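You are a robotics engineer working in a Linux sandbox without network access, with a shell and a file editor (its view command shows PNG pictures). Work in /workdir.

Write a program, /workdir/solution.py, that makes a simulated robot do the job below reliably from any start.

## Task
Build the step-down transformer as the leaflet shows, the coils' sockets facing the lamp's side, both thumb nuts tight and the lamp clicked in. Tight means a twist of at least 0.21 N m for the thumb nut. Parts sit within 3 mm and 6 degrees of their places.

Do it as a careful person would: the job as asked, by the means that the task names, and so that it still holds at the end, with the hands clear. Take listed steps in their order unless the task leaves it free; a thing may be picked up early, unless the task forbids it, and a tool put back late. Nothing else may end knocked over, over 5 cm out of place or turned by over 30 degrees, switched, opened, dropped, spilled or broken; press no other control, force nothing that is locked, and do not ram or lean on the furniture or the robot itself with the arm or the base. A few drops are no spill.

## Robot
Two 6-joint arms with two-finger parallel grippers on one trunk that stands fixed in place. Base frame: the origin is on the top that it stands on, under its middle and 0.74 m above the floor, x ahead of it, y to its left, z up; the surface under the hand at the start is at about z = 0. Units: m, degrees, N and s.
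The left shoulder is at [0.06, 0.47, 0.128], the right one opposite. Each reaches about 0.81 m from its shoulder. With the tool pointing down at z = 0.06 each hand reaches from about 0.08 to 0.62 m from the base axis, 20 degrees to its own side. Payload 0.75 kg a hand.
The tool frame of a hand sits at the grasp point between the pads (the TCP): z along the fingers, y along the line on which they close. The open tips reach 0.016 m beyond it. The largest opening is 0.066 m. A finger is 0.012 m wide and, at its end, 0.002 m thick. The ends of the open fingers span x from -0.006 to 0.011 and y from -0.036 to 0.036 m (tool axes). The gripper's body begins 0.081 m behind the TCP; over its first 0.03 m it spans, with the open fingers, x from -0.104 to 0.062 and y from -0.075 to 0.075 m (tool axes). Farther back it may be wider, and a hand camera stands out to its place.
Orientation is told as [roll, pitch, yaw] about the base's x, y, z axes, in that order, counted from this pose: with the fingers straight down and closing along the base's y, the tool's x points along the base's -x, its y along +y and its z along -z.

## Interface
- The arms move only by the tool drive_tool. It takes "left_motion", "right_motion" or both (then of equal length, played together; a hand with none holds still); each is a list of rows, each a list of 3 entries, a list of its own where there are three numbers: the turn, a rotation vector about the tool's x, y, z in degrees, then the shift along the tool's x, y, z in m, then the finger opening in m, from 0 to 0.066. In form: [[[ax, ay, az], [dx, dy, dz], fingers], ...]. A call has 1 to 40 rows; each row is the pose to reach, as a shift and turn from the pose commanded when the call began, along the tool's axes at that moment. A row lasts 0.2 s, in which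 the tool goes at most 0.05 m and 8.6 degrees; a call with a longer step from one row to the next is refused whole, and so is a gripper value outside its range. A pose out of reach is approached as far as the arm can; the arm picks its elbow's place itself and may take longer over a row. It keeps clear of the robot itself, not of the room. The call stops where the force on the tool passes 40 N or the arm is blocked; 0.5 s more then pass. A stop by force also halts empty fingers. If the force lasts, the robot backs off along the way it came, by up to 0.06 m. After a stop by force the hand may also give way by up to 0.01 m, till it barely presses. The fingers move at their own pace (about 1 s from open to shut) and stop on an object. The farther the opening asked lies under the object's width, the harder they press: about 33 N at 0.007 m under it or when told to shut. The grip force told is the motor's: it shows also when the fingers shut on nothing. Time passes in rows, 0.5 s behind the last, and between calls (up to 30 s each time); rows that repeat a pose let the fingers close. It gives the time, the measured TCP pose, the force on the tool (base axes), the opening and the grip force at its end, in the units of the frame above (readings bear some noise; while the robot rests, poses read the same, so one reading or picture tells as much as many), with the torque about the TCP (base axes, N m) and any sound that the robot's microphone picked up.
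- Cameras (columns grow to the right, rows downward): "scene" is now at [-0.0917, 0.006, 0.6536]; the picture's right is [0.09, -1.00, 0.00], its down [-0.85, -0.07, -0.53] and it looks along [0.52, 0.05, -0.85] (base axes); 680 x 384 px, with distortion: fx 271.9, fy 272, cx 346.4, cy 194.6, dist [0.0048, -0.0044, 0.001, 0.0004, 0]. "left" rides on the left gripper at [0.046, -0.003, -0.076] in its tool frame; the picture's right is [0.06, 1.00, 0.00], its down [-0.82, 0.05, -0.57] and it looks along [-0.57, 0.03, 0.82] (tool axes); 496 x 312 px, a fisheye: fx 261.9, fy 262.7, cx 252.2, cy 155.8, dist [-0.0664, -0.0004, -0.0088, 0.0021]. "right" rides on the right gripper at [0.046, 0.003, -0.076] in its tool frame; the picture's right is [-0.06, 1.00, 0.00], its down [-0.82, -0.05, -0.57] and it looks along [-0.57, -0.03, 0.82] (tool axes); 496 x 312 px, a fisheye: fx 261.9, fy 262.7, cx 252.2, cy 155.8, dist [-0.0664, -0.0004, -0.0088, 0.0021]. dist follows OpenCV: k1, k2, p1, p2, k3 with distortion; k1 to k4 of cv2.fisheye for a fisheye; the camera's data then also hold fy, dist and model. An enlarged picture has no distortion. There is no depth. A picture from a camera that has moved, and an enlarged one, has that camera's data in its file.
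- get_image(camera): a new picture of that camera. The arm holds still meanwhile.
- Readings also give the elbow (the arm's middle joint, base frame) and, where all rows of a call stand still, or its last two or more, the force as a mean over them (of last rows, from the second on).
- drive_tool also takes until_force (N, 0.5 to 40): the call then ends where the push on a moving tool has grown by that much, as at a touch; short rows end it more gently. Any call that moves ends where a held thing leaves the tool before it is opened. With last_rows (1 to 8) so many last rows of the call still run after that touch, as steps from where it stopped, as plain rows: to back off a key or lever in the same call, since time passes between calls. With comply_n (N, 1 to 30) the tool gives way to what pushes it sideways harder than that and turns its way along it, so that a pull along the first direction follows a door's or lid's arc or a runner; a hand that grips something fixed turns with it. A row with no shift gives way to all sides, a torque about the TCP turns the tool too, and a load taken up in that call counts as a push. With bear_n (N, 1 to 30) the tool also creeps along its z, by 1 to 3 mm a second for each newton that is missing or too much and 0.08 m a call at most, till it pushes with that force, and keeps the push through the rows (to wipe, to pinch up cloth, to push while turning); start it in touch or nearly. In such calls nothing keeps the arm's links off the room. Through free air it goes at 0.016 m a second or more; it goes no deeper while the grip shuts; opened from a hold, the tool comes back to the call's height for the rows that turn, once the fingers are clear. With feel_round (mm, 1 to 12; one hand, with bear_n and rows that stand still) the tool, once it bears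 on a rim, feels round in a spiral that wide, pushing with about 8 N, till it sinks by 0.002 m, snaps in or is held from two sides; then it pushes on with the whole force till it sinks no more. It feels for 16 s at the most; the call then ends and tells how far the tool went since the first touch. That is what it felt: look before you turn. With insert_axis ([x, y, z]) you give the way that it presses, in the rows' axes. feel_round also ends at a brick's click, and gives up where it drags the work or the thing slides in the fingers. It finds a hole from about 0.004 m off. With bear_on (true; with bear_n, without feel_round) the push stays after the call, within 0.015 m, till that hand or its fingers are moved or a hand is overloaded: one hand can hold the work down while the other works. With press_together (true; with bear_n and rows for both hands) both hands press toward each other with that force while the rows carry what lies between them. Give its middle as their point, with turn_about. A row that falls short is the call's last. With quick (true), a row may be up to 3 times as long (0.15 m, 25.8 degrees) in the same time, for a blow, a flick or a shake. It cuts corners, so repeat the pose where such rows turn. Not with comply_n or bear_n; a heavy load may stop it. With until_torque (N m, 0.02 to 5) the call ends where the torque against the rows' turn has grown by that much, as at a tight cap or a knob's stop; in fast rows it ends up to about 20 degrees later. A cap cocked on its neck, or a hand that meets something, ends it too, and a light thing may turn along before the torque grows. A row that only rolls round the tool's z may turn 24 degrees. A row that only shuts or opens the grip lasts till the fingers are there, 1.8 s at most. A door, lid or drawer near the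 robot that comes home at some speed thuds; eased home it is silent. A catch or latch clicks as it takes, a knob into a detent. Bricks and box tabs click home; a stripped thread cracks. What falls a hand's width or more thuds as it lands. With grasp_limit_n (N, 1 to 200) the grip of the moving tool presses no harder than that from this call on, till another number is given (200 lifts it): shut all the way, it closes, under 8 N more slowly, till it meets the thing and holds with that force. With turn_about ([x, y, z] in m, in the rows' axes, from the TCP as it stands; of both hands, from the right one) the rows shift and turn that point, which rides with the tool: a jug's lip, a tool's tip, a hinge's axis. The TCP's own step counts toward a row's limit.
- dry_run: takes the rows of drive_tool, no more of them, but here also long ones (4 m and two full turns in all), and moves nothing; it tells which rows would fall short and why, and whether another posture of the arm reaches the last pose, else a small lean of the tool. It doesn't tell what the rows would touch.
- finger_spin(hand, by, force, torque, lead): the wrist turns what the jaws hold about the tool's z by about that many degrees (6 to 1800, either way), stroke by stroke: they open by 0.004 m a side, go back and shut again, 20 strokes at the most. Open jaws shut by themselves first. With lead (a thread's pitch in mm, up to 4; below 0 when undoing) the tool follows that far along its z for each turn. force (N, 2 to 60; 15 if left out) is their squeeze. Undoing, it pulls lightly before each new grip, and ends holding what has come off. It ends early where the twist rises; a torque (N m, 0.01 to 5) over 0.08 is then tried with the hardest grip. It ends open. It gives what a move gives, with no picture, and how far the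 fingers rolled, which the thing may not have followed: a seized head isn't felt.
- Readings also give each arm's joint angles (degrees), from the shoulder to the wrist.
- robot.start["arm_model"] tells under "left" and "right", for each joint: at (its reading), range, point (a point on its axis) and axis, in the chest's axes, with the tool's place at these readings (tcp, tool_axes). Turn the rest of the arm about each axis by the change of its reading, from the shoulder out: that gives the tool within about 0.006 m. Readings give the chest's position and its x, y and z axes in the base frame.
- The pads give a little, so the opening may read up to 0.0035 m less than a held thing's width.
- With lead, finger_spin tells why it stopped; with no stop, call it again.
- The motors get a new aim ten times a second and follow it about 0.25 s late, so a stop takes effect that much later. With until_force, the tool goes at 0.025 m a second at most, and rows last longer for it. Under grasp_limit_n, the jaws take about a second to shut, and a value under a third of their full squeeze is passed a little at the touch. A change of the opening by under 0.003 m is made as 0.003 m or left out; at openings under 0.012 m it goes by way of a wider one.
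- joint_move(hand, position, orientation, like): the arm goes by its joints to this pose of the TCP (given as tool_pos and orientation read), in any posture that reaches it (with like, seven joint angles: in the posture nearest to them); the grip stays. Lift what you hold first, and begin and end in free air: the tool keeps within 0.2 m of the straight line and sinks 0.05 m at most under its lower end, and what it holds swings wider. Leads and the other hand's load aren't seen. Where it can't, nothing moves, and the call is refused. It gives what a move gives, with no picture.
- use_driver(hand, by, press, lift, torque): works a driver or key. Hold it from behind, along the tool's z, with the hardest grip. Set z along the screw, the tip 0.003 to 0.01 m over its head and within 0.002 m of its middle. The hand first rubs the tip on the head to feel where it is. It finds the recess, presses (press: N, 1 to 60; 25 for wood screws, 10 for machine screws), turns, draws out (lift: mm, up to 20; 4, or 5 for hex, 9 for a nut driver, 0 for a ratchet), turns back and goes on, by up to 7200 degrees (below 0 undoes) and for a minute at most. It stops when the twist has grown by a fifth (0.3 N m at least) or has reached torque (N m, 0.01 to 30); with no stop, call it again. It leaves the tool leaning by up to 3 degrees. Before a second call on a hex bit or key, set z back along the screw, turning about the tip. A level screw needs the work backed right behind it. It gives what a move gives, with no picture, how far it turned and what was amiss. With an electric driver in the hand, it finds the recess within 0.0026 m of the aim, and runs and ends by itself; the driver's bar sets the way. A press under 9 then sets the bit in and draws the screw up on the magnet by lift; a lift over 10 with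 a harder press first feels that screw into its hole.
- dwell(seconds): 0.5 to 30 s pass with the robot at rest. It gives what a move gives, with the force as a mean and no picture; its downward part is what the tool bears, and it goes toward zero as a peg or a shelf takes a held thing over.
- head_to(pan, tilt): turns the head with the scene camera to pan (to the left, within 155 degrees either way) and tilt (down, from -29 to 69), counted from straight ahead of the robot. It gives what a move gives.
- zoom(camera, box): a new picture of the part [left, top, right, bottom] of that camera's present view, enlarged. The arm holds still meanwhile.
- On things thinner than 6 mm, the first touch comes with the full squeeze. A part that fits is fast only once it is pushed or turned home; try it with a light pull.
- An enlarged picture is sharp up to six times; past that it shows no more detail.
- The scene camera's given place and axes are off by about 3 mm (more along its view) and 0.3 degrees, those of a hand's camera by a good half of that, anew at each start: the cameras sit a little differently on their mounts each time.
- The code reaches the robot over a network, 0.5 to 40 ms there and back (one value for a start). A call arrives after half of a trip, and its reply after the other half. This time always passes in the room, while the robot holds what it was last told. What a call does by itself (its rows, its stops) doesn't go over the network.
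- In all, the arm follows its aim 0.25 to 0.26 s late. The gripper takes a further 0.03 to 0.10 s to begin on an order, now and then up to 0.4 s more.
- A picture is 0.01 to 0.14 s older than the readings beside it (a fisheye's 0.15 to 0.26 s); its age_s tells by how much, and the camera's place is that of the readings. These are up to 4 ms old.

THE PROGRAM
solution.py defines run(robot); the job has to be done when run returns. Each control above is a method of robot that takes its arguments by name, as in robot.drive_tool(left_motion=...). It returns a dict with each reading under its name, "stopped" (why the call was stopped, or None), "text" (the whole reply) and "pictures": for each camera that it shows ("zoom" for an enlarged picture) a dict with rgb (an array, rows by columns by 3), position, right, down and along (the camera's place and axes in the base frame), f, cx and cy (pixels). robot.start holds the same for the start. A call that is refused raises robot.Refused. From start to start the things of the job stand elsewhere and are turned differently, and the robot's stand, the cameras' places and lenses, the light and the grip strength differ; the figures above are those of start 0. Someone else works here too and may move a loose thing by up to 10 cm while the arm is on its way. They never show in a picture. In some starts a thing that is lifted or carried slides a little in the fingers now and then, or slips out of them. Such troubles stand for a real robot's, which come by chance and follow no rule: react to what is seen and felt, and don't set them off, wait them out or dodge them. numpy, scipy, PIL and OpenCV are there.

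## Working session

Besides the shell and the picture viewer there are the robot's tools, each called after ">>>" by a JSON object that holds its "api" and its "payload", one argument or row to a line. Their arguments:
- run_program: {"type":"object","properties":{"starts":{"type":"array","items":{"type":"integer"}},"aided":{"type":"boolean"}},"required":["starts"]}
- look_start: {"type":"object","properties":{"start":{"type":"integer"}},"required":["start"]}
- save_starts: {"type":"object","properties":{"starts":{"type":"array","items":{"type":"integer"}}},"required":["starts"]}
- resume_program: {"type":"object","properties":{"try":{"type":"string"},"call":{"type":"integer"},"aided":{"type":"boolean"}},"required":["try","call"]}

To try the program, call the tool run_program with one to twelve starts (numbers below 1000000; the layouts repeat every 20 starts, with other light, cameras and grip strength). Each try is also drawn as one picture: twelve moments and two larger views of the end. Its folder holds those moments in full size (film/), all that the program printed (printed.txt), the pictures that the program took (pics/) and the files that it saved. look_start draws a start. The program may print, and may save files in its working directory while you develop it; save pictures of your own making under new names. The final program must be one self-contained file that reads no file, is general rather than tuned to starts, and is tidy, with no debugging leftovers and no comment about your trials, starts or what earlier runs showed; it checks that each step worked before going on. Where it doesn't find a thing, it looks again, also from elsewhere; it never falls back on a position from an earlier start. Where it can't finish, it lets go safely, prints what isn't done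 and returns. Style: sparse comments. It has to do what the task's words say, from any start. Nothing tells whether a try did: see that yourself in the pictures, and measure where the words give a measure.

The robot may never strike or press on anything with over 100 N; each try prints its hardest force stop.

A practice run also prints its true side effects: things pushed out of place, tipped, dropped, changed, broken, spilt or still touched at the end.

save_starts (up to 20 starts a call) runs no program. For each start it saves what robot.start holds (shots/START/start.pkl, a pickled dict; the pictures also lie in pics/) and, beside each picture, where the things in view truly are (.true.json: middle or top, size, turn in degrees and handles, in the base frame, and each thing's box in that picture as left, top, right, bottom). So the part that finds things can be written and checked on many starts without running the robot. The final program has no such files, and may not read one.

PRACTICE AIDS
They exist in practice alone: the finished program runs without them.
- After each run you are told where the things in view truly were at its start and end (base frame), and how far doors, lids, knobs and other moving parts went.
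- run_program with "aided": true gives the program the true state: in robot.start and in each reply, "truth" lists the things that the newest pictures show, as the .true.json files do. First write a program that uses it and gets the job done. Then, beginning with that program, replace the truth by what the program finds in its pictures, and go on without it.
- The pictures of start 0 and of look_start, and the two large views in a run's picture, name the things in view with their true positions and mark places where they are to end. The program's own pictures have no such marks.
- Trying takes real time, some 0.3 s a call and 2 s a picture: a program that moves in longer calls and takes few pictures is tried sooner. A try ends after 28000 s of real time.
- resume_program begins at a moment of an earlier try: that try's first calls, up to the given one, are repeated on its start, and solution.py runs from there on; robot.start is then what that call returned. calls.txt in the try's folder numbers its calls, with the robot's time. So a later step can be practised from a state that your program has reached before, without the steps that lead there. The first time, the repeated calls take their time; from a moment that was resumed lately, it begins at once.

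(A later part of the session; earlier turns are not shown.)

```bash
cd /workdir && wc -l src/*.py *.py && cat src/a_geom.py src/b_shapes.py
```

```text
   233 src/a_geom.py
   179 src/b_shapes.py
   225 src/c_fit.py
    41 src/d_kin.py
   178 src/e_arm.py
    75 src/f_things.py
   281 src/g_eyes.py
   196 src/h_plan.py
   113 src/i_work.py
    10 build.py
    21 dev.py
    15 devu.py
    18 e1.py
    39 e2.py
    30 e3.py
    14 e4.py
    52 e5.py
    18 e6.py
    25 e7.py
    18 e8.py
    53 explib.py
    32 fake.py
    13 m1.py
    32 m10.py
    21 m2.py
     9 m3.py
    12 m4.py
    30 m5.py
    22 m6.py
     7 m7.py
    11 m8.py
    21 m9.py
    12 mont.py
   116 pshapes.py
    35 recview.py
    32 replay.py
    12 showrec.py
  1601 solution.py
     2 sub.py
    29 t_plan.py
    31 t_survey.py
    60 z_dev.py
  3974 total
import heapq
import itertools
from functools import cached_property

import cv2
import numpy as np
from scipy.optimize import least_squares
from scipy.spatial import ConvexHull
from scipy.spatial.transform import Rotation

MM = 0.001
DEG = np.pi / 180
X, Y, Z = np.eye(3)


# ---------------------------------------------------------------- poses

def pose(R=None, p=(0, 0, 0)):
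    T = np.eye(4)
    if R is not None:
        T[:3, :3] = R
    T[:3, 3] = p
    return T


def rot(v):
    return cv2.Rodrigues(np.asarray(v, float))[0]


def rotvec(R):
    return Rotation.from_matrix(R[:3, :3]).as_rotvec()


def shift(x=0.0, y=0.0, z=0.0):
    return pose(None, (x, y, z))


def turn(axis, angle):
    return pose(rot(np.asarray(axis, float) * angle))


def flat(x, y, yaw, z=0.0):
    return pose(rot(Z * yaw), (x, y, z))


def twist(v):
    return pose(rot(v[3:6]), v[:3])


def offset_of(T):
    return np.r_[T[:3, 3], rotvec(T)]


def inv(T):
    return pose(T[:3, :3].T, -T[:3, :3].T @ T[:3, 3])


def nudge(T, v):
    """T shifted by v[:3] and turned about its own origin by v[3:], both in the outer axes."""
    return pose(rot(v[3:6]) @ T[:3, :3], T[:3, 3] + v[:3])


def gap_to(A, B):
    """The nudge that takes A to B."""
    return np.r_[B[:3, 3] - A[:3, 3], rotvec(B[:3, :3] @ A[:3, :3].T)]


def apply(T, P):
    return np.asarray(P, float) @ T[:3, :3].T + T[:3, 3]


def yaw_of(T):
    return np.arctan2(T[1, 0], T[0, 0])


def wrap(a, period=2 * np.pi):
    return (a + period / 2) % period - period / 2


def norm(v):
    return float(np.linalg.norm(v))


def unit(v):
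    return v / np.maximum(np.linalg.norm(v, axis=-1, keepdims=True), 1e-12)


# ---------------------------------------------------------------- shapes

class Shape:
    """Edges that show in a picture, and convex solids that hide them. Built in mm, kept in m.

    paint(x, y, z) names the colour of a spot, and pad is the room to be kept round the shape."""

    def __init__(self, name, paint=None, spacing=5, pad=0):
        self.name, self.paint, self.spacing, self.pad = name, paint, spacing * MM, pad * MM
        self.lines, self.rings, self.cones, self.solids, self.hulls = [], [], [], [], []

    def line(self, a, b, weight=1.0):
        self.lines.append((np.array(a, float) * MM, np.array(b, float) * MM, weight))

    def loop(self, points, weight=1.0):
        for a, b in zip(points, points[1:] + points[:1]):
            self.line(a, b, weight)

    def rect(self, hx, hy, z, at=(0, 0), weight=1.0):
        self.loop([(at[0] + i * hx, at[1] + j * hy, z) for i, j in ((-1, -1), (1, -1), (1, 1), (-1, 1))], weight)

    def uprights(self, hx, hy, z0, z1, at=(0, 0), weight=1.0):
        for i, j in itertools.product((-1, 1), repeat=2):
            x, y = at[0] + i * hx, at[1] + j * hy
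            self.line((x, y, z0), (x, y, z1), weight)

    def ring(self, r, z, at=(0, 0), weight=1.0):
        self.rings.append((np.array([at[0], at[1], z]) * MM, r * MM, weight))

    def solid(self, points):
        points = np.array(points, float) * MM
        hull = ConvexHull(points)
        self.solids.append(np.unique(np.round(hull.equations, 7), axis=0))
        self.hulls.append(points[hull.vertices])

    def block(self, xs, ys, zs):
        self.solid(list(itertools.product(xs, ys, zs)))

    def round(self, profile, at=(0, 0), weight=1.0):
        """A convex turned body from (radius, height) pairs."""
        for (r0, z0), (r1, z1) in zip(profile, profile[1:]):
            if weight:
                self.cones.append((np.array(at) * MM, r0 * MM, z0 * MM, r1 * MM, z1 * MM, weight))
        around = np.arange(16) * np.pi / 8
        self.solid([(at[0] + r * np.cos(a), at[1] + r * np.sin(a), z) for r, z in profile for a in around])

    def outline(self, eye, step, counts=None):
        """Points along the edges as seen from the eye, with their directions and weights."""
        lines = list(self.lines)
        for at, r0, z0, r1, z1, weight in self.cones:
            off = eye[:2] - at
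            reach = (r0 + (r1 - r0) * (eye[2] - z0) / (z1 - z0)) / max(norm(off), 1e-9)
            for side in (-1, 1):
                a = np.arctan2(off[1], off[0]) + side * np.arccos(np.clip(reach, -1, 1))
                d = np.array([np.cos(a), np.sin(a)])
                lines.append((np.r_[at + r0 * d, z0], np.r_[at + r1 * d, z1], weight * (abs(reach) < 0.95)))
        if counts is None:
            counts = [max(1, int(norm(b - a) / step)) for a, b, _ in lines]
            counts += [max(12, int(2 * np.pi * r / step)) for _, r, _ in self.rings]
        P, D, W = [], [], []
        for (a, b, weight), n in zip(lines, counts):
            P.append(a + (np.arange(n)[:, None] + 1) / (n + 1) * (b - a))
            D.append(np.tile(unit(b - a), (n, 1)))
            W.append(np.full(n, weight))
        for (c, r, weight), n in zip(self.rings, counts[len(lines):]):
            a = np.arange(n) * 2 * np.pi / n
            P.append(c + r * np.c_[np.cos(a), np.sin(a), 0 * a])
            D.append(np.c_[-np.sin(a), np.cos(a), 0 * a])
            W.append(np.full(n, weight))
        return np.vstack(P), np.vstack(D), np.concatenate(W), counts

    @cached_property
    def corners(self):
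        return np.vstack(self.hulls)

    @cached_property
    def bounds(self):
        return self.corners.min(0), self.corners.max(0)

    @cached_property
    def centre(self):
        return sum(self.bounds) / 2

    @cached_property
    def radius(self):
        return np.linalg.norm(self.corners - self.centre, axis=1).max()

    @cached_property
    def skin(self):
        """Points spread over the surface."""
        rims, faces = [], []
        for points in self.hulls:
            for a, b, c in points[ConvexHull(points).simplices]:
                n = int(max(norm(a - b), norm(b - c), norm(c - a)) / self.spacing * 1.5) + 1
                i, j = (m.ravel() for m in np.mgrid[:n + 1, :n + 1])
                P = a + np.outer(i / n, b - a) + np.outer(j / n, c - a)
                rims.append(P[(i + j <= n) & (i * j * (n - i - j) == 0)])
                faces.append(P[(i + j < n) & (i * j > 0)])
        P = np.vstack([self.corners] + rims + faces)
        P = P[np.unique(np.floor(P / self.spacing + 0.37).astype(int), axis=0, return_index=True)[1]]
        return P[self.distance(P) > -0.3 * MM]

    @cached_property
    def spots(self):
        """Surface points whose colour is known, and those colours."""
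        P = self.skin[np.random.default_rng(0).permutation(len(self.skin))]
        paints = np.array([self.paint(*p / MM) or '' for p in P])
        return P[paints != ''][:400], paints[paints != ''][:400]

    def distance(self, P):
        """A lower bound of each point's distance from the solids; below 0 inside."""
        return np.min([(P @ s[:, :3].T + s[:, 3]).max(1) for s in self.solids], axis=0)

    def hides(self, P, eye, skin=0.25 * MM):
        """Which of the points lie behind one of the solids, as seen from the eye."""
        hidden = np.zeros(len(P), bool)
        ray, to_centre = P - eye, self.centre - eye
        t = np.clip(ray @ to_centre / (ray * ray).sum(1), 0, 1)
        near = np.flatnonzero(np.linalg.norm(t[:, None] * ray - to_centre, axis=1) < self.radius)
        for planes in self.solids if len(near) else ():
            at_eye = planes[:, :3] @ eye + planes[:, 3] + skin
            if at_eye.max() < 0.012:
                continue
            at_point = P[near] @ planes[:, :3].T + planes[:, 3] + skin
            rate = at_eye - at_point
            t = -at_point / np.where(np.abs(rate) < 1e-12, 1e-12, rate)
            enter = np.where(rate < 0, t, 0).max(1)
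            leave = np.where(rate >= 0, t, 1).min(1)
            hidden[near] |= np.maximum(enter, 0) < np.minimum(leave, 1)
        return hidden


def room(moving, still, enough=0.03):
    """The least gap between two lists of (shape, pose), told up to 'enough'."""
    least = enough
    for shape, T in moving:
        centre = apply(T, shape.centre)
        for other, S in still:
            pad, (low, high) = shape.pad + other.pad, other.bounds
            c = (centre - S[:3, 3]) @ S[:3, :3]
            if norm(c - np.clip(c, low, high)) - shape.radius - pad < least:
                P = apply(inv(S) @ T, shape.skin)
                P = P[((P > low - least - pad) & (P < high + least + pad)).all(1)]
                if len(P):
                    least = min(least, other.distance(P).min() - pad)
    return least


# The foot's x runs to the right and its y away from the lamp's side; so do the parts' once they are built in.
PLATE_TOP, ROW_Y, POST_X, POST_TOP, STUD_TOP = 16, 15, 82, 112, 132
SOCKET, SOCKET_TOP = (60, -37), 27
SIGNS = (-1, 1)


def foot_shape():
    def paint(x, y, z):
        if abs(x + 35) < 58 and abs(y + 41) < 14:
            return 'pale' if abs(x + 35) < 52 and abs(y + 41) < 8 else None
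        return 'teal' if z < 29 and np.hypot(x - SOCKET[0], y - SOCKET[1]) > 18 else None

    s, h = Shape('foot', paint), PLATE_TOP
    s.rect(106, 56, h, weight=0.25)
    for z, i in itertools.product((6, 12), SIGNS):
        s.line((i * 110, -56, z), (i * 110, 56, z))
        s.line((-106, i * 60, z), (106, i * 60, z))
    s.solid([(i * x, j * y, z) for i in SIGNS for j in SIGNS for x, y, z in
             ((106, 56, h), (110, 56, 12), (106, 60, 12), (110, 56, 6), (106, 60, 6), (106, 56, 0))])
    s.rect(55.1, 11.1, h + 0.2, (-35, -40.9))
    for hx, hy, z, weight in ((52, 17, 28, 1), (52, 17, h, 0.6), (45.5, 10.5, 26, 1), (47.5, 12.5, 28, 0.3)):
        s.rect(hx, hy, z, (0, ROW_Y), weight)
    for i in SIGNS:
        wall = ((6.5, h), (6.5, 28), (2, 28), (0, 26), (0, h))
        s.solid([(i * (45.5 + d), ROW_Y + y, z) for y in (-17, 17) for d, z in wall])
        s.solid([(x, ROW_Y + i * (10.5 + d), z) for x in (-45.5, 45.5) for d, z in wall])
        at = (i * POST_X, ROW_Y)
        hexagon = [(at[0] + 8 * np.cos(a), ROW_Y + 8 * np.sin(a)) for a in np.arange(6) * np.pi / 3]
        for x, y in hexagon:
            s.line((x, y, h + 8), (x, y, POST_TOP - 1))
        s.loop([(x, y, POST_TOP - 1) for x, y in hexagon])
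        s.solid([(x, y, z) for x, y in hexagon for z in (h, POST_TOP - 1)])
        s.round([(4, POST_TOP - 1), (4, STUD_TOP - 2), (3, STUD_TOP)], at)
        s.ring(3, STUD_TOP, at, 0.7)
    s.ring(9.25, SOCKET_TOP, SOCKET)
    s.ring(15.4, SOCKET_TOP - 1, SOCKET)
    s.ring(15.4, h, SOCKET, 0.7)
    for a in np.arange(10) * np.pi / 5:
        s.solid([(SOCKET[0] + r * np.cos(b), SOCKET[1] + r * np.sin(b), z) for b in (a, a + np.pi / 5)
                 for r, z in ((9.7, h), (9.7, SOCKET_TOP), (15.4, h), (15.4, SOCKET_TOP - 1))])
    return s


def core_shape():
    s = Shape('core', lambda x, y, z: 'steel')
    profile = [(-45, 0), (45, 0), (45, 76), (25, 76), (25, 20), (-25, 20), (-25, 76), (-45, 76)]
    for y in (-10, 10):
        s.loop([(x, y, z) for x, z in profile])
    for x, z in profile:
        s.line((x, -10, z), (x, 10, z))
    s.block((-45, 45), (-10, 10), (0, 20))
    for i in SIGNS:
        s.block((i * 25, i * 45), (-10, 10), (0, 76))
    return s


def coil_shape(colour):
    s = Shape(colour + ' coil', lambda x, y, z: colour if abs(z - 25) > 19 else 'copper' if y > -20 else None)
    for z, i in itertools.product((0, 50), SIGNS):
        down = 1 if z else -1
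        lip = [(d, z - down * depth) for d, depth in ((25, 5), (25, 0), (12.6, 0), (10.6, 2), (10.6, 5))]
        s.solid([(i * d, y, h) for y in (-25, 25) for d, h in lip])
        s.solid([(x, i * d, h) for x in (-25, 25) for d, h in lip])
        s.line((i * 23.4, -18, z - down * 5), (i * 23.4, 18, z - down * 5))
    for z, down in ((0, -1), (50, 1)):
        s.rect(25, 25, z)
        s.rect(25, 25, z - down * 5)
        s.uprights(25, 25, z, z - down * 5)
        s.rect(10.6, 10.6, z - down * 2)
        s.rect(12.6, 12.6, z, weight=0.3)
        s.line((-18, 23.4, z - down * 5), (18, 23.4, z - down * 5))
    s.solid([(i * x, j * y, z) for i in SIGNS for j in SIGNS for x, y in ((23.4, 20), (20, 23.4)) for z in (5, 45)])
    s.loop([(-15.1, -25.2, 26.8), (15.1, -25.2, 26.8), (15.1, -25.2, 43.1), (-15.1, -25.2, 43.1)])
    return s


def bar_shape(name, hx, hy, height, colour):
    s = Shape(name, lambda x, y, z: colour)
    s.rect(hx, hy, 0)
    s.rect(hx, hy, height)
    s.uprights(hx, hy, 0, height)
    s.block((-hx, hx), (-hy, hy), (0, height))
    return s


def clamp_shape():
    s = bar_shape('clamp bar', 100, 12, 10, 'alloy')
    for i, z in itertools.product(SIGNS, (0, 10)):
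        s.ring(4.75, z, (i * POST_X, 0))
    return s


def nut_shape(name):
    s = Shape(name, lambda x, y, z: 'black', spacing=3)
    s.round([(14.9, 5.9), (14.9, 17)], weight=0.4)
    s.round([(9.5, 0), (9.5, 5)], weight=0.6)
    s.round([(13.9, 5), (14.9, 5.9), (14.9, 17), (13.9, 18)], weight=0)
    for r, z, weight in ((14.9, 5.9, 0.8), (14.9, 17, 0.8), (13.9, 18, 0.4), (4.37, 18, 1.5), (4.37, 0, 1.5), (9.5, 0, 0.4)):
        s.ring(r, z, weight=weight)
    return s


def lamp_shape():
    s = Shape('lamp', lambda x, y, z: 'yellow' if z > 29 else 'black' if 11 < z < 27 else None, spacing=3)
    s.round([(8, 0), (9, 1), (9, 10.6)])
    s.round([(12.5, 10.6), (13.5, 11.6), (13.5, 27), (12.5, 28)])
    s.round([(12.55, 28), (12.55, 34.8), (8.9, 41.1), (0.5, 43.3)])
    for r, z in ((8, 0), (9, 10.6), (12.5, 10.6), (12.55, 28)):
        s.ring(r, z)
    s.ring(8.9, 41.1, weight=0.5)
    return s


def leaflet_shape():
    """A board that leans back on a stand; its origin is under the middle of its lower edge."""
    def at(x, up):
        return x, up * np.sin(31 * DEG), 3 + up * np.cos(31 * DEG)

    def paint(x, y, z):
        if y < 0.6 * z + 1:
            return 'black' if 78 < x < 192 and 15 < z < 68 else 'pale'

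    s = Shape('leaflet', paint, spacing=15, pad=6)
    corners = [at(-210, 0), at(210, 0), at(210, 301), at(-210, 301)]
    s.loop(corners)
    s.loop([at(74, 12), at(196, 12), at(196, 78), at(74, 78)])
    for x, up in zip((-202, -67.5, 67.5, 202), (8, 95, 183, 271)):
        s.line(at(x, 8), at(x, 271), 0.3)
        s.line(at(-202, up), at(202, up), 0.3)
    s.solid(corners + [(x, y, 0) for x in (-210, 210) for y in (2, 193)])
    return s


def trunk_shapes():
    """The mast and the two shoulders, with their poses."""
    mast = Shape('mast', spacing=12, pad=4)
    mast.round([(54, 0), (54, 15), (44, 60)], weight=0)
    mast.solid([(x + 21 * np.cos(a), 21 * np.sin(a), z) for x, z in ((0, 30), (-170, 600)) for a in np.arange(8) * np.pi / 4])
    base = Shape('shoulder', spacing=12, pad=3)
    plate = ((108, 44), (45, 108), (-40, 108), (-85, 64), (-200, 64))
    base.solid([(x, i * y, z) for x, y in plate for i in SIGNS for z in (0, 20)])
    base.round([(72, 20), (66, 85), (30, 150)], weight=0)
    base.block((-195, -50), (-48, 48), (0, 65))
    return [(mast, np.eye(4))] + [(base, shift(0.06, i * 0.47)) for i in SIGNS]


def finger_shape():
    """Its origin is on the pad's face at the TCP, and its y points outward."""
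    s = Shape('finger', spacing=4)
    s.solid([(x, y, 16) for x in (-6, 7) for y in (0, 2.5)] + [(x, 0, z) for x in (-19, 20) for z in (-42, -60)]
            + [(x, y, z) for x in (-12, 21) for y, z in ((23, -45), (25, -60))])
    s.block((-22, 22), (0, 27), (-81, -58))
    return s


def mirrored(shape):
    s = Shape(shape.name, spacing=shape.spacing / MM)
    for points in shape.hulls:
        s.solid(points * (1, -1, 1) / MM)
    return s


def link_shapes():
    """The arm's pieces, by the frame that carries them."""
    boxes = {6: [((-24, 24), (-75, 75), (-108, -80)), ((-106, -58), (-22, 22), (-135, -81)),
                 ((-60, -20), (-14, 14), (-128, -104)), ((24, 62), (-11, 11), (-100, -74)),
                 ((-24, 24), (-26, 26), (-165, -105))],
             4: [((-22, 22), (-32, 32), (-20, 40))],
             3: [((-24, 24), (-38, 38), (-105, 20))],
             2: [((-22, 22), (-30, 30), (-25, 200))],
             1: [((-22, 22), (-32, 32), (40, 300)), ((-22, 85), (-32, 32), (275, 325))]}
    shapes = {}
    for frame, blocks in boxes.items():
        shapes[frame] = Shape('arm', spacing=9 if frame == 6 else 14, pad=3 if frame == 6 else 6)
        for block in blocks:
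            shapes[frame].block(*block)
    return shapes
```

```bash
cd /workdir && cat src/c_fit.py src/d_kin.py
```

```text
# ---------------------------------------------------------------- fitting shapes to pictures

# Colours as boxes in (lightness, red over blue, green over both), each as a logarithm over the table's colour.
PAINTS = {'red': ((-2.2, 0.2), (0.4, 3), (-3, -0.2)), 'blue': ((-2.2, 0.2), (-3, -0.98), (-1, 0.15)),
          'green': ((-2.2, 0.2), (-3, -0.1), (0.28, 3)), 'yellow': ((-1.3, 0.6), (0.45, 3), (0.1, 3)),
          'copper': ((-1.8, 0.1), (0.35, 3), (-0.3, 0.15)), 'teal': ((-1.7, -0.2), (-1.08, -0.5), (-0.15, 0.15)),
          'black': ((-4, -0.8), (-0.52, 0.1), (-0.17, 0.1)), 'steel': ((-1.2, -0.25), (-0.52, -0.04), (-0.13, 0.08)),
          'alloy': ((-0.75, 0.3), (-0.48, -0.1), (-0.13, 0.08)), 'pale': ((-0.4, 1), (-0.52, -0.13), (-0.15, 0.1)),
          'table': ((-0.6, 0.5), (-0.11, 0.15), (-0.08, 0.08))}


class View:
    """A picture without distortion, with the pose that its camera is told to have (T) and truly has (eye)."""

    def __init__(self, pic):
        self.rgb = np.asarray(pic['rgb'])
        self.h, self.w = self.rgb.shape[:2]
        self.f, self.c = float(pic['f']), np.array([pic['cx'], pic['cy']], float)
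        u, _, vt = np.linalg.svd(np.column_stack([pic['right'], pic['down'], pic['along']]))
        self.T = self.eye = pose(u @ vt, pic['position'])
        self.img = cv2.GaussianBlur(np.sqrt(self.rgb.astype(np.float32) / 255 + 0.02), (0, 0), 0.7)
        self.maps, self.hiders, self.table = {}, [], None

    def project(self, P):
        return self.c + self.f * P[..., :2] / np.maximum(P[..., 2:], 1e-3)

    def pixel(self, P):
        return self.project(apply(inv(self.eye), P))

    def ground(self, uv, z=0.0):
        """Where the rays through these pixels meet the level z; NaN where they don't."""
        uv = np.asarray(uv, float)
        rays = np.concatenate([(uv - self.c) / self.f, np.ones(uv.shape[:-1] + (1,))], -1) @ self.eye[:3, :3].T
        return self.eye[:3, 3] + rays * (z - self.eye[2, 3]) / np.where(rays[..., 2:] < -0.1, rays[..., 2:], np.nan)

    def cover(self, things):
        """The pixels that these (shape, pose) fill."""
        mask, near = np.zeros((self.h, self.w), np.uint8), 0.015
        for shape, T in things:
            to_cam = inv(self.eye) @ T
            for points in shape.hulls:
                C = apply(to_cam, points)
                a, b = C[C[:, 2] > near], C[C[:, 2] <= near]
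                if len(a):
                    cut = a[:, None] + (b - a[:, None]) * ((a[:, 2:] - near) / (a[:, 2:] - b[:, 2]))[..., None]
                    uv = np.clip(self.project(np.vstack([a, cut.reshape(-1, 3)])), -30000, 30000)
                    cv2.fillConvexPoly(mask, cv2.convexHull(np.round(uv).astype(np.int32)), 1)
        return mask

    @cached_property
    def tones(self):
        r, g, b = np.log(cv2.GaussianBlur(self.rgb.astype(np.float32), (0, 0), 1.0) + 12).transpose(2, 0, 1)
        return np.dstack([(r + g + b) / 3, r - b, g - (r + b) / 2])

    def ink(self, paint):
        """How well each pixel goes with the paint."""
        if paint not in self.maps:
            low, high = np.array(PAINTS[paint], np.float32).T
            tones = self.tones - self.table
            inside = np.minimum(tones - low, high - tones) / np.array([0.2, 0.08, 0.06], np.float32)
            self.maps[paint] = np.clip(inside.min(2) + 0.5, 0, 1)
        return self.maps[paint]

    def inside(self, uv, margin=3):
        return (uv > margin).all(-1) & (uv < (self.w - 1 - margin, self.h - 1 - margin)).all(-1)

    def sample(self, uv, img=None):
        uv = np.asarray(uv, np.float32)
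        grid = uv.reshape(len(uv), -1, 2)
        out = cv2.remap(self.img if img is None else img, grid[..., 0], grid[..., 1], cv2.INTER_LINEAR,
                        borderMode=cv2.BORDER_REPLICATE)
        return out.reshape(uv.shape[:-1] + (-1,))

    def edges_across(self, uv, normal, reach, keep=4):
        """The strongest colour steps on a line across each point: their offsets and their strengths."""
        s = np.arange(-reach - 1.0, reach + 1.01, 0.5)
        along = normal[:, ::-1] * (1, -1)
        line = uv[:, None] + s[None, :, None] * normal[:, None]
        colours = sum(self.sample(line + k * along[:, None]) for k in (-1.5, -0.5, 0.5, 1.5)) / 4
        g = np.linalg.norm(colours[:, 2:] - colours[:, :-2], axis=2)
        a, b, c = g[:, :-2], g[:, 1:-1], g[:, 2:]
        peak = np.where((b > a) & (b >= c), b, 0)
        best = np.argsort(-peak, axis=1)[:, :keep]
        a, b, c, peak = (np.take_along_axis(m, best, 1) for m in (a, b, c, peak))
        offset = s[2:-2][best] + 0.25 * np.clip((a - c) / np.minimum(a - 2 * b + c, -1e-9), -1, 1)
        return offset, peak ** 2 / (peak ** 2 + 0.02 ** 2) * (peak > 0.008)

    def edge_maps(self, blur):
        """How much of an edge there is at each pixel, for twelve directions."""
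        if blur not in self.maps:
            img = cv2.GaussianBlur(self.img, (0, 0), 0.8)
            gx, gy = (cv2.Sobel(img, cv2.CV_32F, i, 1 - i) / 8 for i in (1, 0))
            xx, xy, yy = (gx * gx).sum(2), (gx * gy).sum(2), (gy * gy).sum(2)
            energy = xx + yy
            sharp = np.sqrt(energy)
            ridge = np.clip((sharp - cv2.GaussianBlur(sharp, (0, 0), 3.0)), 0, None)
            strength = ridge / (ridge + 0.008)
            maps = []
            for a in np.arange(12) * np.pi / 12:
                share = (xx * np.cos(a) ** 2 + xy * np.sin(2 * a) + yy * np.sin(a) ** 2) / (energy + 1e-9)
                m = (strength * share ** 6).astype(np.float32)
                size = 2 * int(blur / 2) + 1
                maps.append(cv2.GaussianBlur(cv2.dilate(m, np.ones((size, size))), (0, 0), blur / 2))
            self.maps[blur] = np.array(maps)
        return self.maps[blur]


def unhidden(P, eye, shape, T, hiders):
    """The indices of those of the shape's points that the eye, given in the shape's frame, can see."""
    ok = np.flatnonzero(~shape.hides(P, eye))
    for other, T_other in hiders:
        if other is not shape and len(ok):
            there = inv(T_other) @ T
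            ok = ok[~other.hides(apply(there, P[ok]), apply(there, eye))]
    return ok


def seen_edges(view, eye_pose, shape, T, hiders=(), spacing=5):
    """Edge points of the shape that show in the view: their places, pixels, normals and weights."""
    to_cam = inv(eye_pose) @ T
    eye = inv(to_cam)[:3, 3]
    P, D, W, _ = shape.outline(eye, spacing * max(norm(eye - shape.centre), 0.05) / view.f)
    C = apply(to_cam, P)
    uv = view.project(C)
    along = view.project(C + 1e-4 * D @ to_cam[:3, :3].T) - uv
    length = np.linalg.norm(along, axis=1) * C[:, 2] / view.f / 1e-4
    ok = np.flatnonzero((C[:, 2] > 0.02) & view.inside(uv) & (W > 0) & (length > 0.15))
    ok = ok[unhidden(P[ok], eye, shape, T, hiders)]
    return P[ok], uv[ok], unit(along[ok])[:, ::-1] * (1, -1), W[ok] * np.minimum(length[ok], 1)


def seen_spots(view, eye_pose, shape, T, hiders=()):
    """The pixels of the shape's painted spots that show in the view, and their paints."""
    to_cam = inv(eye_pose) @ T
    P, paints = shape.spots
    C = apply(to_cam, P)
    ok = np.flatnonzero((C[:, 2] > 0.02) & view.inside(view.project(C)))
    ok = ok[unhidden(P[ok], inv(to_cam)[:3, 3], shape, T, hiders)]
    return view.project(C[ok]), paints[ok]


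def paint_match(view, shape, T, hiders=()):
    uv, paints = seen_spots(view, view.eye, shape, T, hiders)
    return float(np.mean([view.ink(p)[v, u] for (u, v), p in zip(np.round(uv).astype(int), paints)] or [0]))


def slide(view, eye, things, hiders, reach, blur=4, painted=0.5):
    """Shifts the things' edges and paints over the picture; gives the best score, their middle pixel and its shift."""
    step = max(1, blur // 2)
    r = int(np.ceil(reach / step)) * step

    def window(key, uv):
        if (key, r) not in view.maps:
            view.maps[key, r] = np.pad(view.ink(key) if key in PAINTS else view.edge_maps(key[0])[key[1]], r)
        u, v = uv
        return view.maps[key, r][v:v + 2 * r + 1:step, u:u + 2 * r + 1:step]

    hiders = list(things) + list(hiders)
    found = [seen_edges(view, eye, shape, T, hiders, spacing=8) for shape, T in things]
    uv, normal, weight = (np.concatenate([f[i] for f in found]) for i in (1, 2, 3))
    if len(uv) < 5:
        return 0.0, view.c, np.zeros(2)
    bins = np.round(np.arctan2(normal[:, 1], normal[:, 0]) / (np.pi / 12)).astype(int) % 12
    weight = (weight / (weight.sum() + 3)).astype(np.float32)
    score = sum(w * window((blur, b), p) for b, p, w in zip(bins, np.round(uv).astype(int), weight))
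    for shape, T in things if painted else ():
        spots, paints = seen_spots(view, eye, shape, T, hiders)
        inks = sum(window(paint, p) for p, paint in zip(np.round(spots).astype(int), paints))
        score = score + painted * inks / (len(spots) + 3) / len(things)
    row, column = np.unravel_index(score.argmax(), score.shape)
    return float(score[row, column]), uv.mean(0), np.array([column, row]) * step - r


class Fit:
    """Finds the numbers x for which the shapes match the pictures.

    scene(x) lists (view, camera pose, [(shape, pose) to fit], [(shape, pose) that only hide])."""

    def __init__(self, scene, sigma, x=None, reaches=(8, 4, 2.5)):
        sigma = np.asarray(sigma, float)
        prior = np.diag(sigma ** -2.0) if sigma.ndim == 1 else np.linalg.inv(sigma)
        self.x = np.zeros(len(prior)) if x is None else np.array(x, float)
        for reach in reaches:
            self.refine(scene, prior, reach)

    def refine(self, scene, prior, reach):
        x, eps = self.x, 1e-6
        varied = [scene(x + eps * e) for e in np.eye(len(x))]
        J, offsets, strengths, weights, groups = [], [], [], [], []
        for i, (view, eye, things, hiders) in enumerate(scene(x)):
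            for k, (shape, T) in enumerate(things):
                P, uv, normal, w = seen_edges(view, eye, shape, T, list(things) + list(hiders))
                if len(P) == 0:
                    continue
                moved = [view.project(apply(inv(v[i][1]) @ v[i][2][k][1], P)) for v in varied]
                J.append(np.column_stack([((m - uv) * normal).sum(1) / eps for m in moved]))
                offset, strength = view.edges_across(uv, normal, reach)
                offsets.append(offset), strengths.append(strength), weights.append(w)
                groups += [(i, shape.name)] * len(P)
        self.match, self.points, self.cov = {}, {}, np.linalg.inv(prior)
        if not J:
            return
        J, offsets, strengths, weights = (np.concatenate(m) for m in (J, offsets, strengths, weights))
        dx, rows = np.zeros(len(x)), np.arange(len(J))
        for width in np.geomspace(max(reach / 2, 0.8), 0.8, 7):
            miss = offsets - (J @ dx)[:, None]
            trust = strengths / (1 + (miss / width) ** 2) ** 2
            pick = trust.argmax(1)
            w = weights * trust[rows, pick] / (2.5 * width) ** 2
            H = J.T @ (J * w[:, None]) + prior
            dx = np.linalg.solve(H, J.T @ (w * offsets[rows, pick]) - prior @ x)
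        self.x, self.cov = x + dx, np.linalg.inv(H)
        hit = (strengths * (np.abs(offsets - (J @ dx)[:, None]) < 1.2)).max(1)
        for group in set(groups):
            mine = np.array([g == group for g in groups])
            self.points[group] = weights[mine].sum()
            self.match[group] = (weights * hit)[mine].sum() / weights[mine].sum()

    def quality(self, name=None, view=None):
        """The share of a shape's edge points that lie on an edge, and how many there are."""
        keys = [g for g in self.match if name in (None, g[1]) and view in (None, g[0])]
        n = sum(self.points[g] for g in keys)
        return (sum(self.match[g] * self.points[g] for g in keys) / n if n else 0.0), n


# ---------------------------------------------------------------- the arm's geometry

UPPER_ARM, FOREARM, HAND = np.array([0.0595, 0, 0.3]), 0.3, 0.1998
LINKS = np.array([[0, 0, 0], [0, 0, 0], UPPER_ARM, [0, 0, FOREARM], [0, 0, 0], [0, 0, 0]])
AXES = np.array([Z, Y, Y, Z, Y, Z])
LOWEST = np.array([-150, -100, 19, -125, 8, -173]) * DEG
HIGHEST = np.array([150, 68, 170, 125, 123, 173]) * DEG
DOWN = np.diag([-1.0, 1, -1])


def chain(shoulder, q):
    """The frames behind the six joints, and the tool's."""
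    T, frames = shift(*shoulder), []
    for link, axis, angle in zip(LINKS, AXES, q):
        T = T @ pose(rot(axis * angle), link)
        frames.append(T)
    return frames + [T @ shift(z=HAND)]


def joints_for(shoulder, T):
    """The joint angles that put the tool at T, for one pose or many; NaN where it is too far."""
    w = T[..., :3, 3] - HAND * T[..., :3, 2] - shoulder
    out, up, upper = np.hypot(w[..., 0], w[..., 1]), w[..., 2], norm(UPPER_ARM)
    bend = (out ** 2 + up ** 2 - upper ** 2 - FOREARM ** 2) / (2 * upper * FOREARM)
    bend, offset = np.arccos(np.where(np.abs(bend) < 1, bend, np.nan)), np.arctan2(UPPER_ARM[0], UPPER_ARM[2])
    lean = np.arctan2(out, up) - np.arctan2(FOREARM * np.sin(bend), upper + FOREARM * np.cos(bend))
    swing = np.arctan2(w[..., 1], w[..., 0])
    c, s, cp, sp = (f(a)[..., None] for a in (swing, lean + bend) for f in (np.cos, np.sin))
    ahead, y = c * T[..., 0, :3] + s * T[..., 1, :3], c * T[..., 1, :3] - s * T[..., 0, :3]
    x, z = cp * ahead - sp * T[..., 2, :3], sp * ahead + cp * T[..., 2, :3]
    return np.stack([swing, lean - offset, bend + offset, np.arctan2(y[..., 2], x[..., 2]),
                     np.arccos(np.clip(z[..., 2], -1, 1)), np.arctan2(z[..., 1], -z[..., 0])], -1)


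def strain(q):
    """A cost that grows toward the ends of the joints' ranges, and is infinite close to them."""
    spare = np.nan_to_num(np.minimum(q - LOWEST, HIGHEST - q), nan=-1) / DEG
    cost = (np.clip(1 - spare / (15, 12, 24, 40, 20, 25), 0, 1) ** 2).sum(-1)
    return np.where((spare > (3, 3, 6, 8, 4, 8)).all(-1), 2 * cost, np.inf)
```

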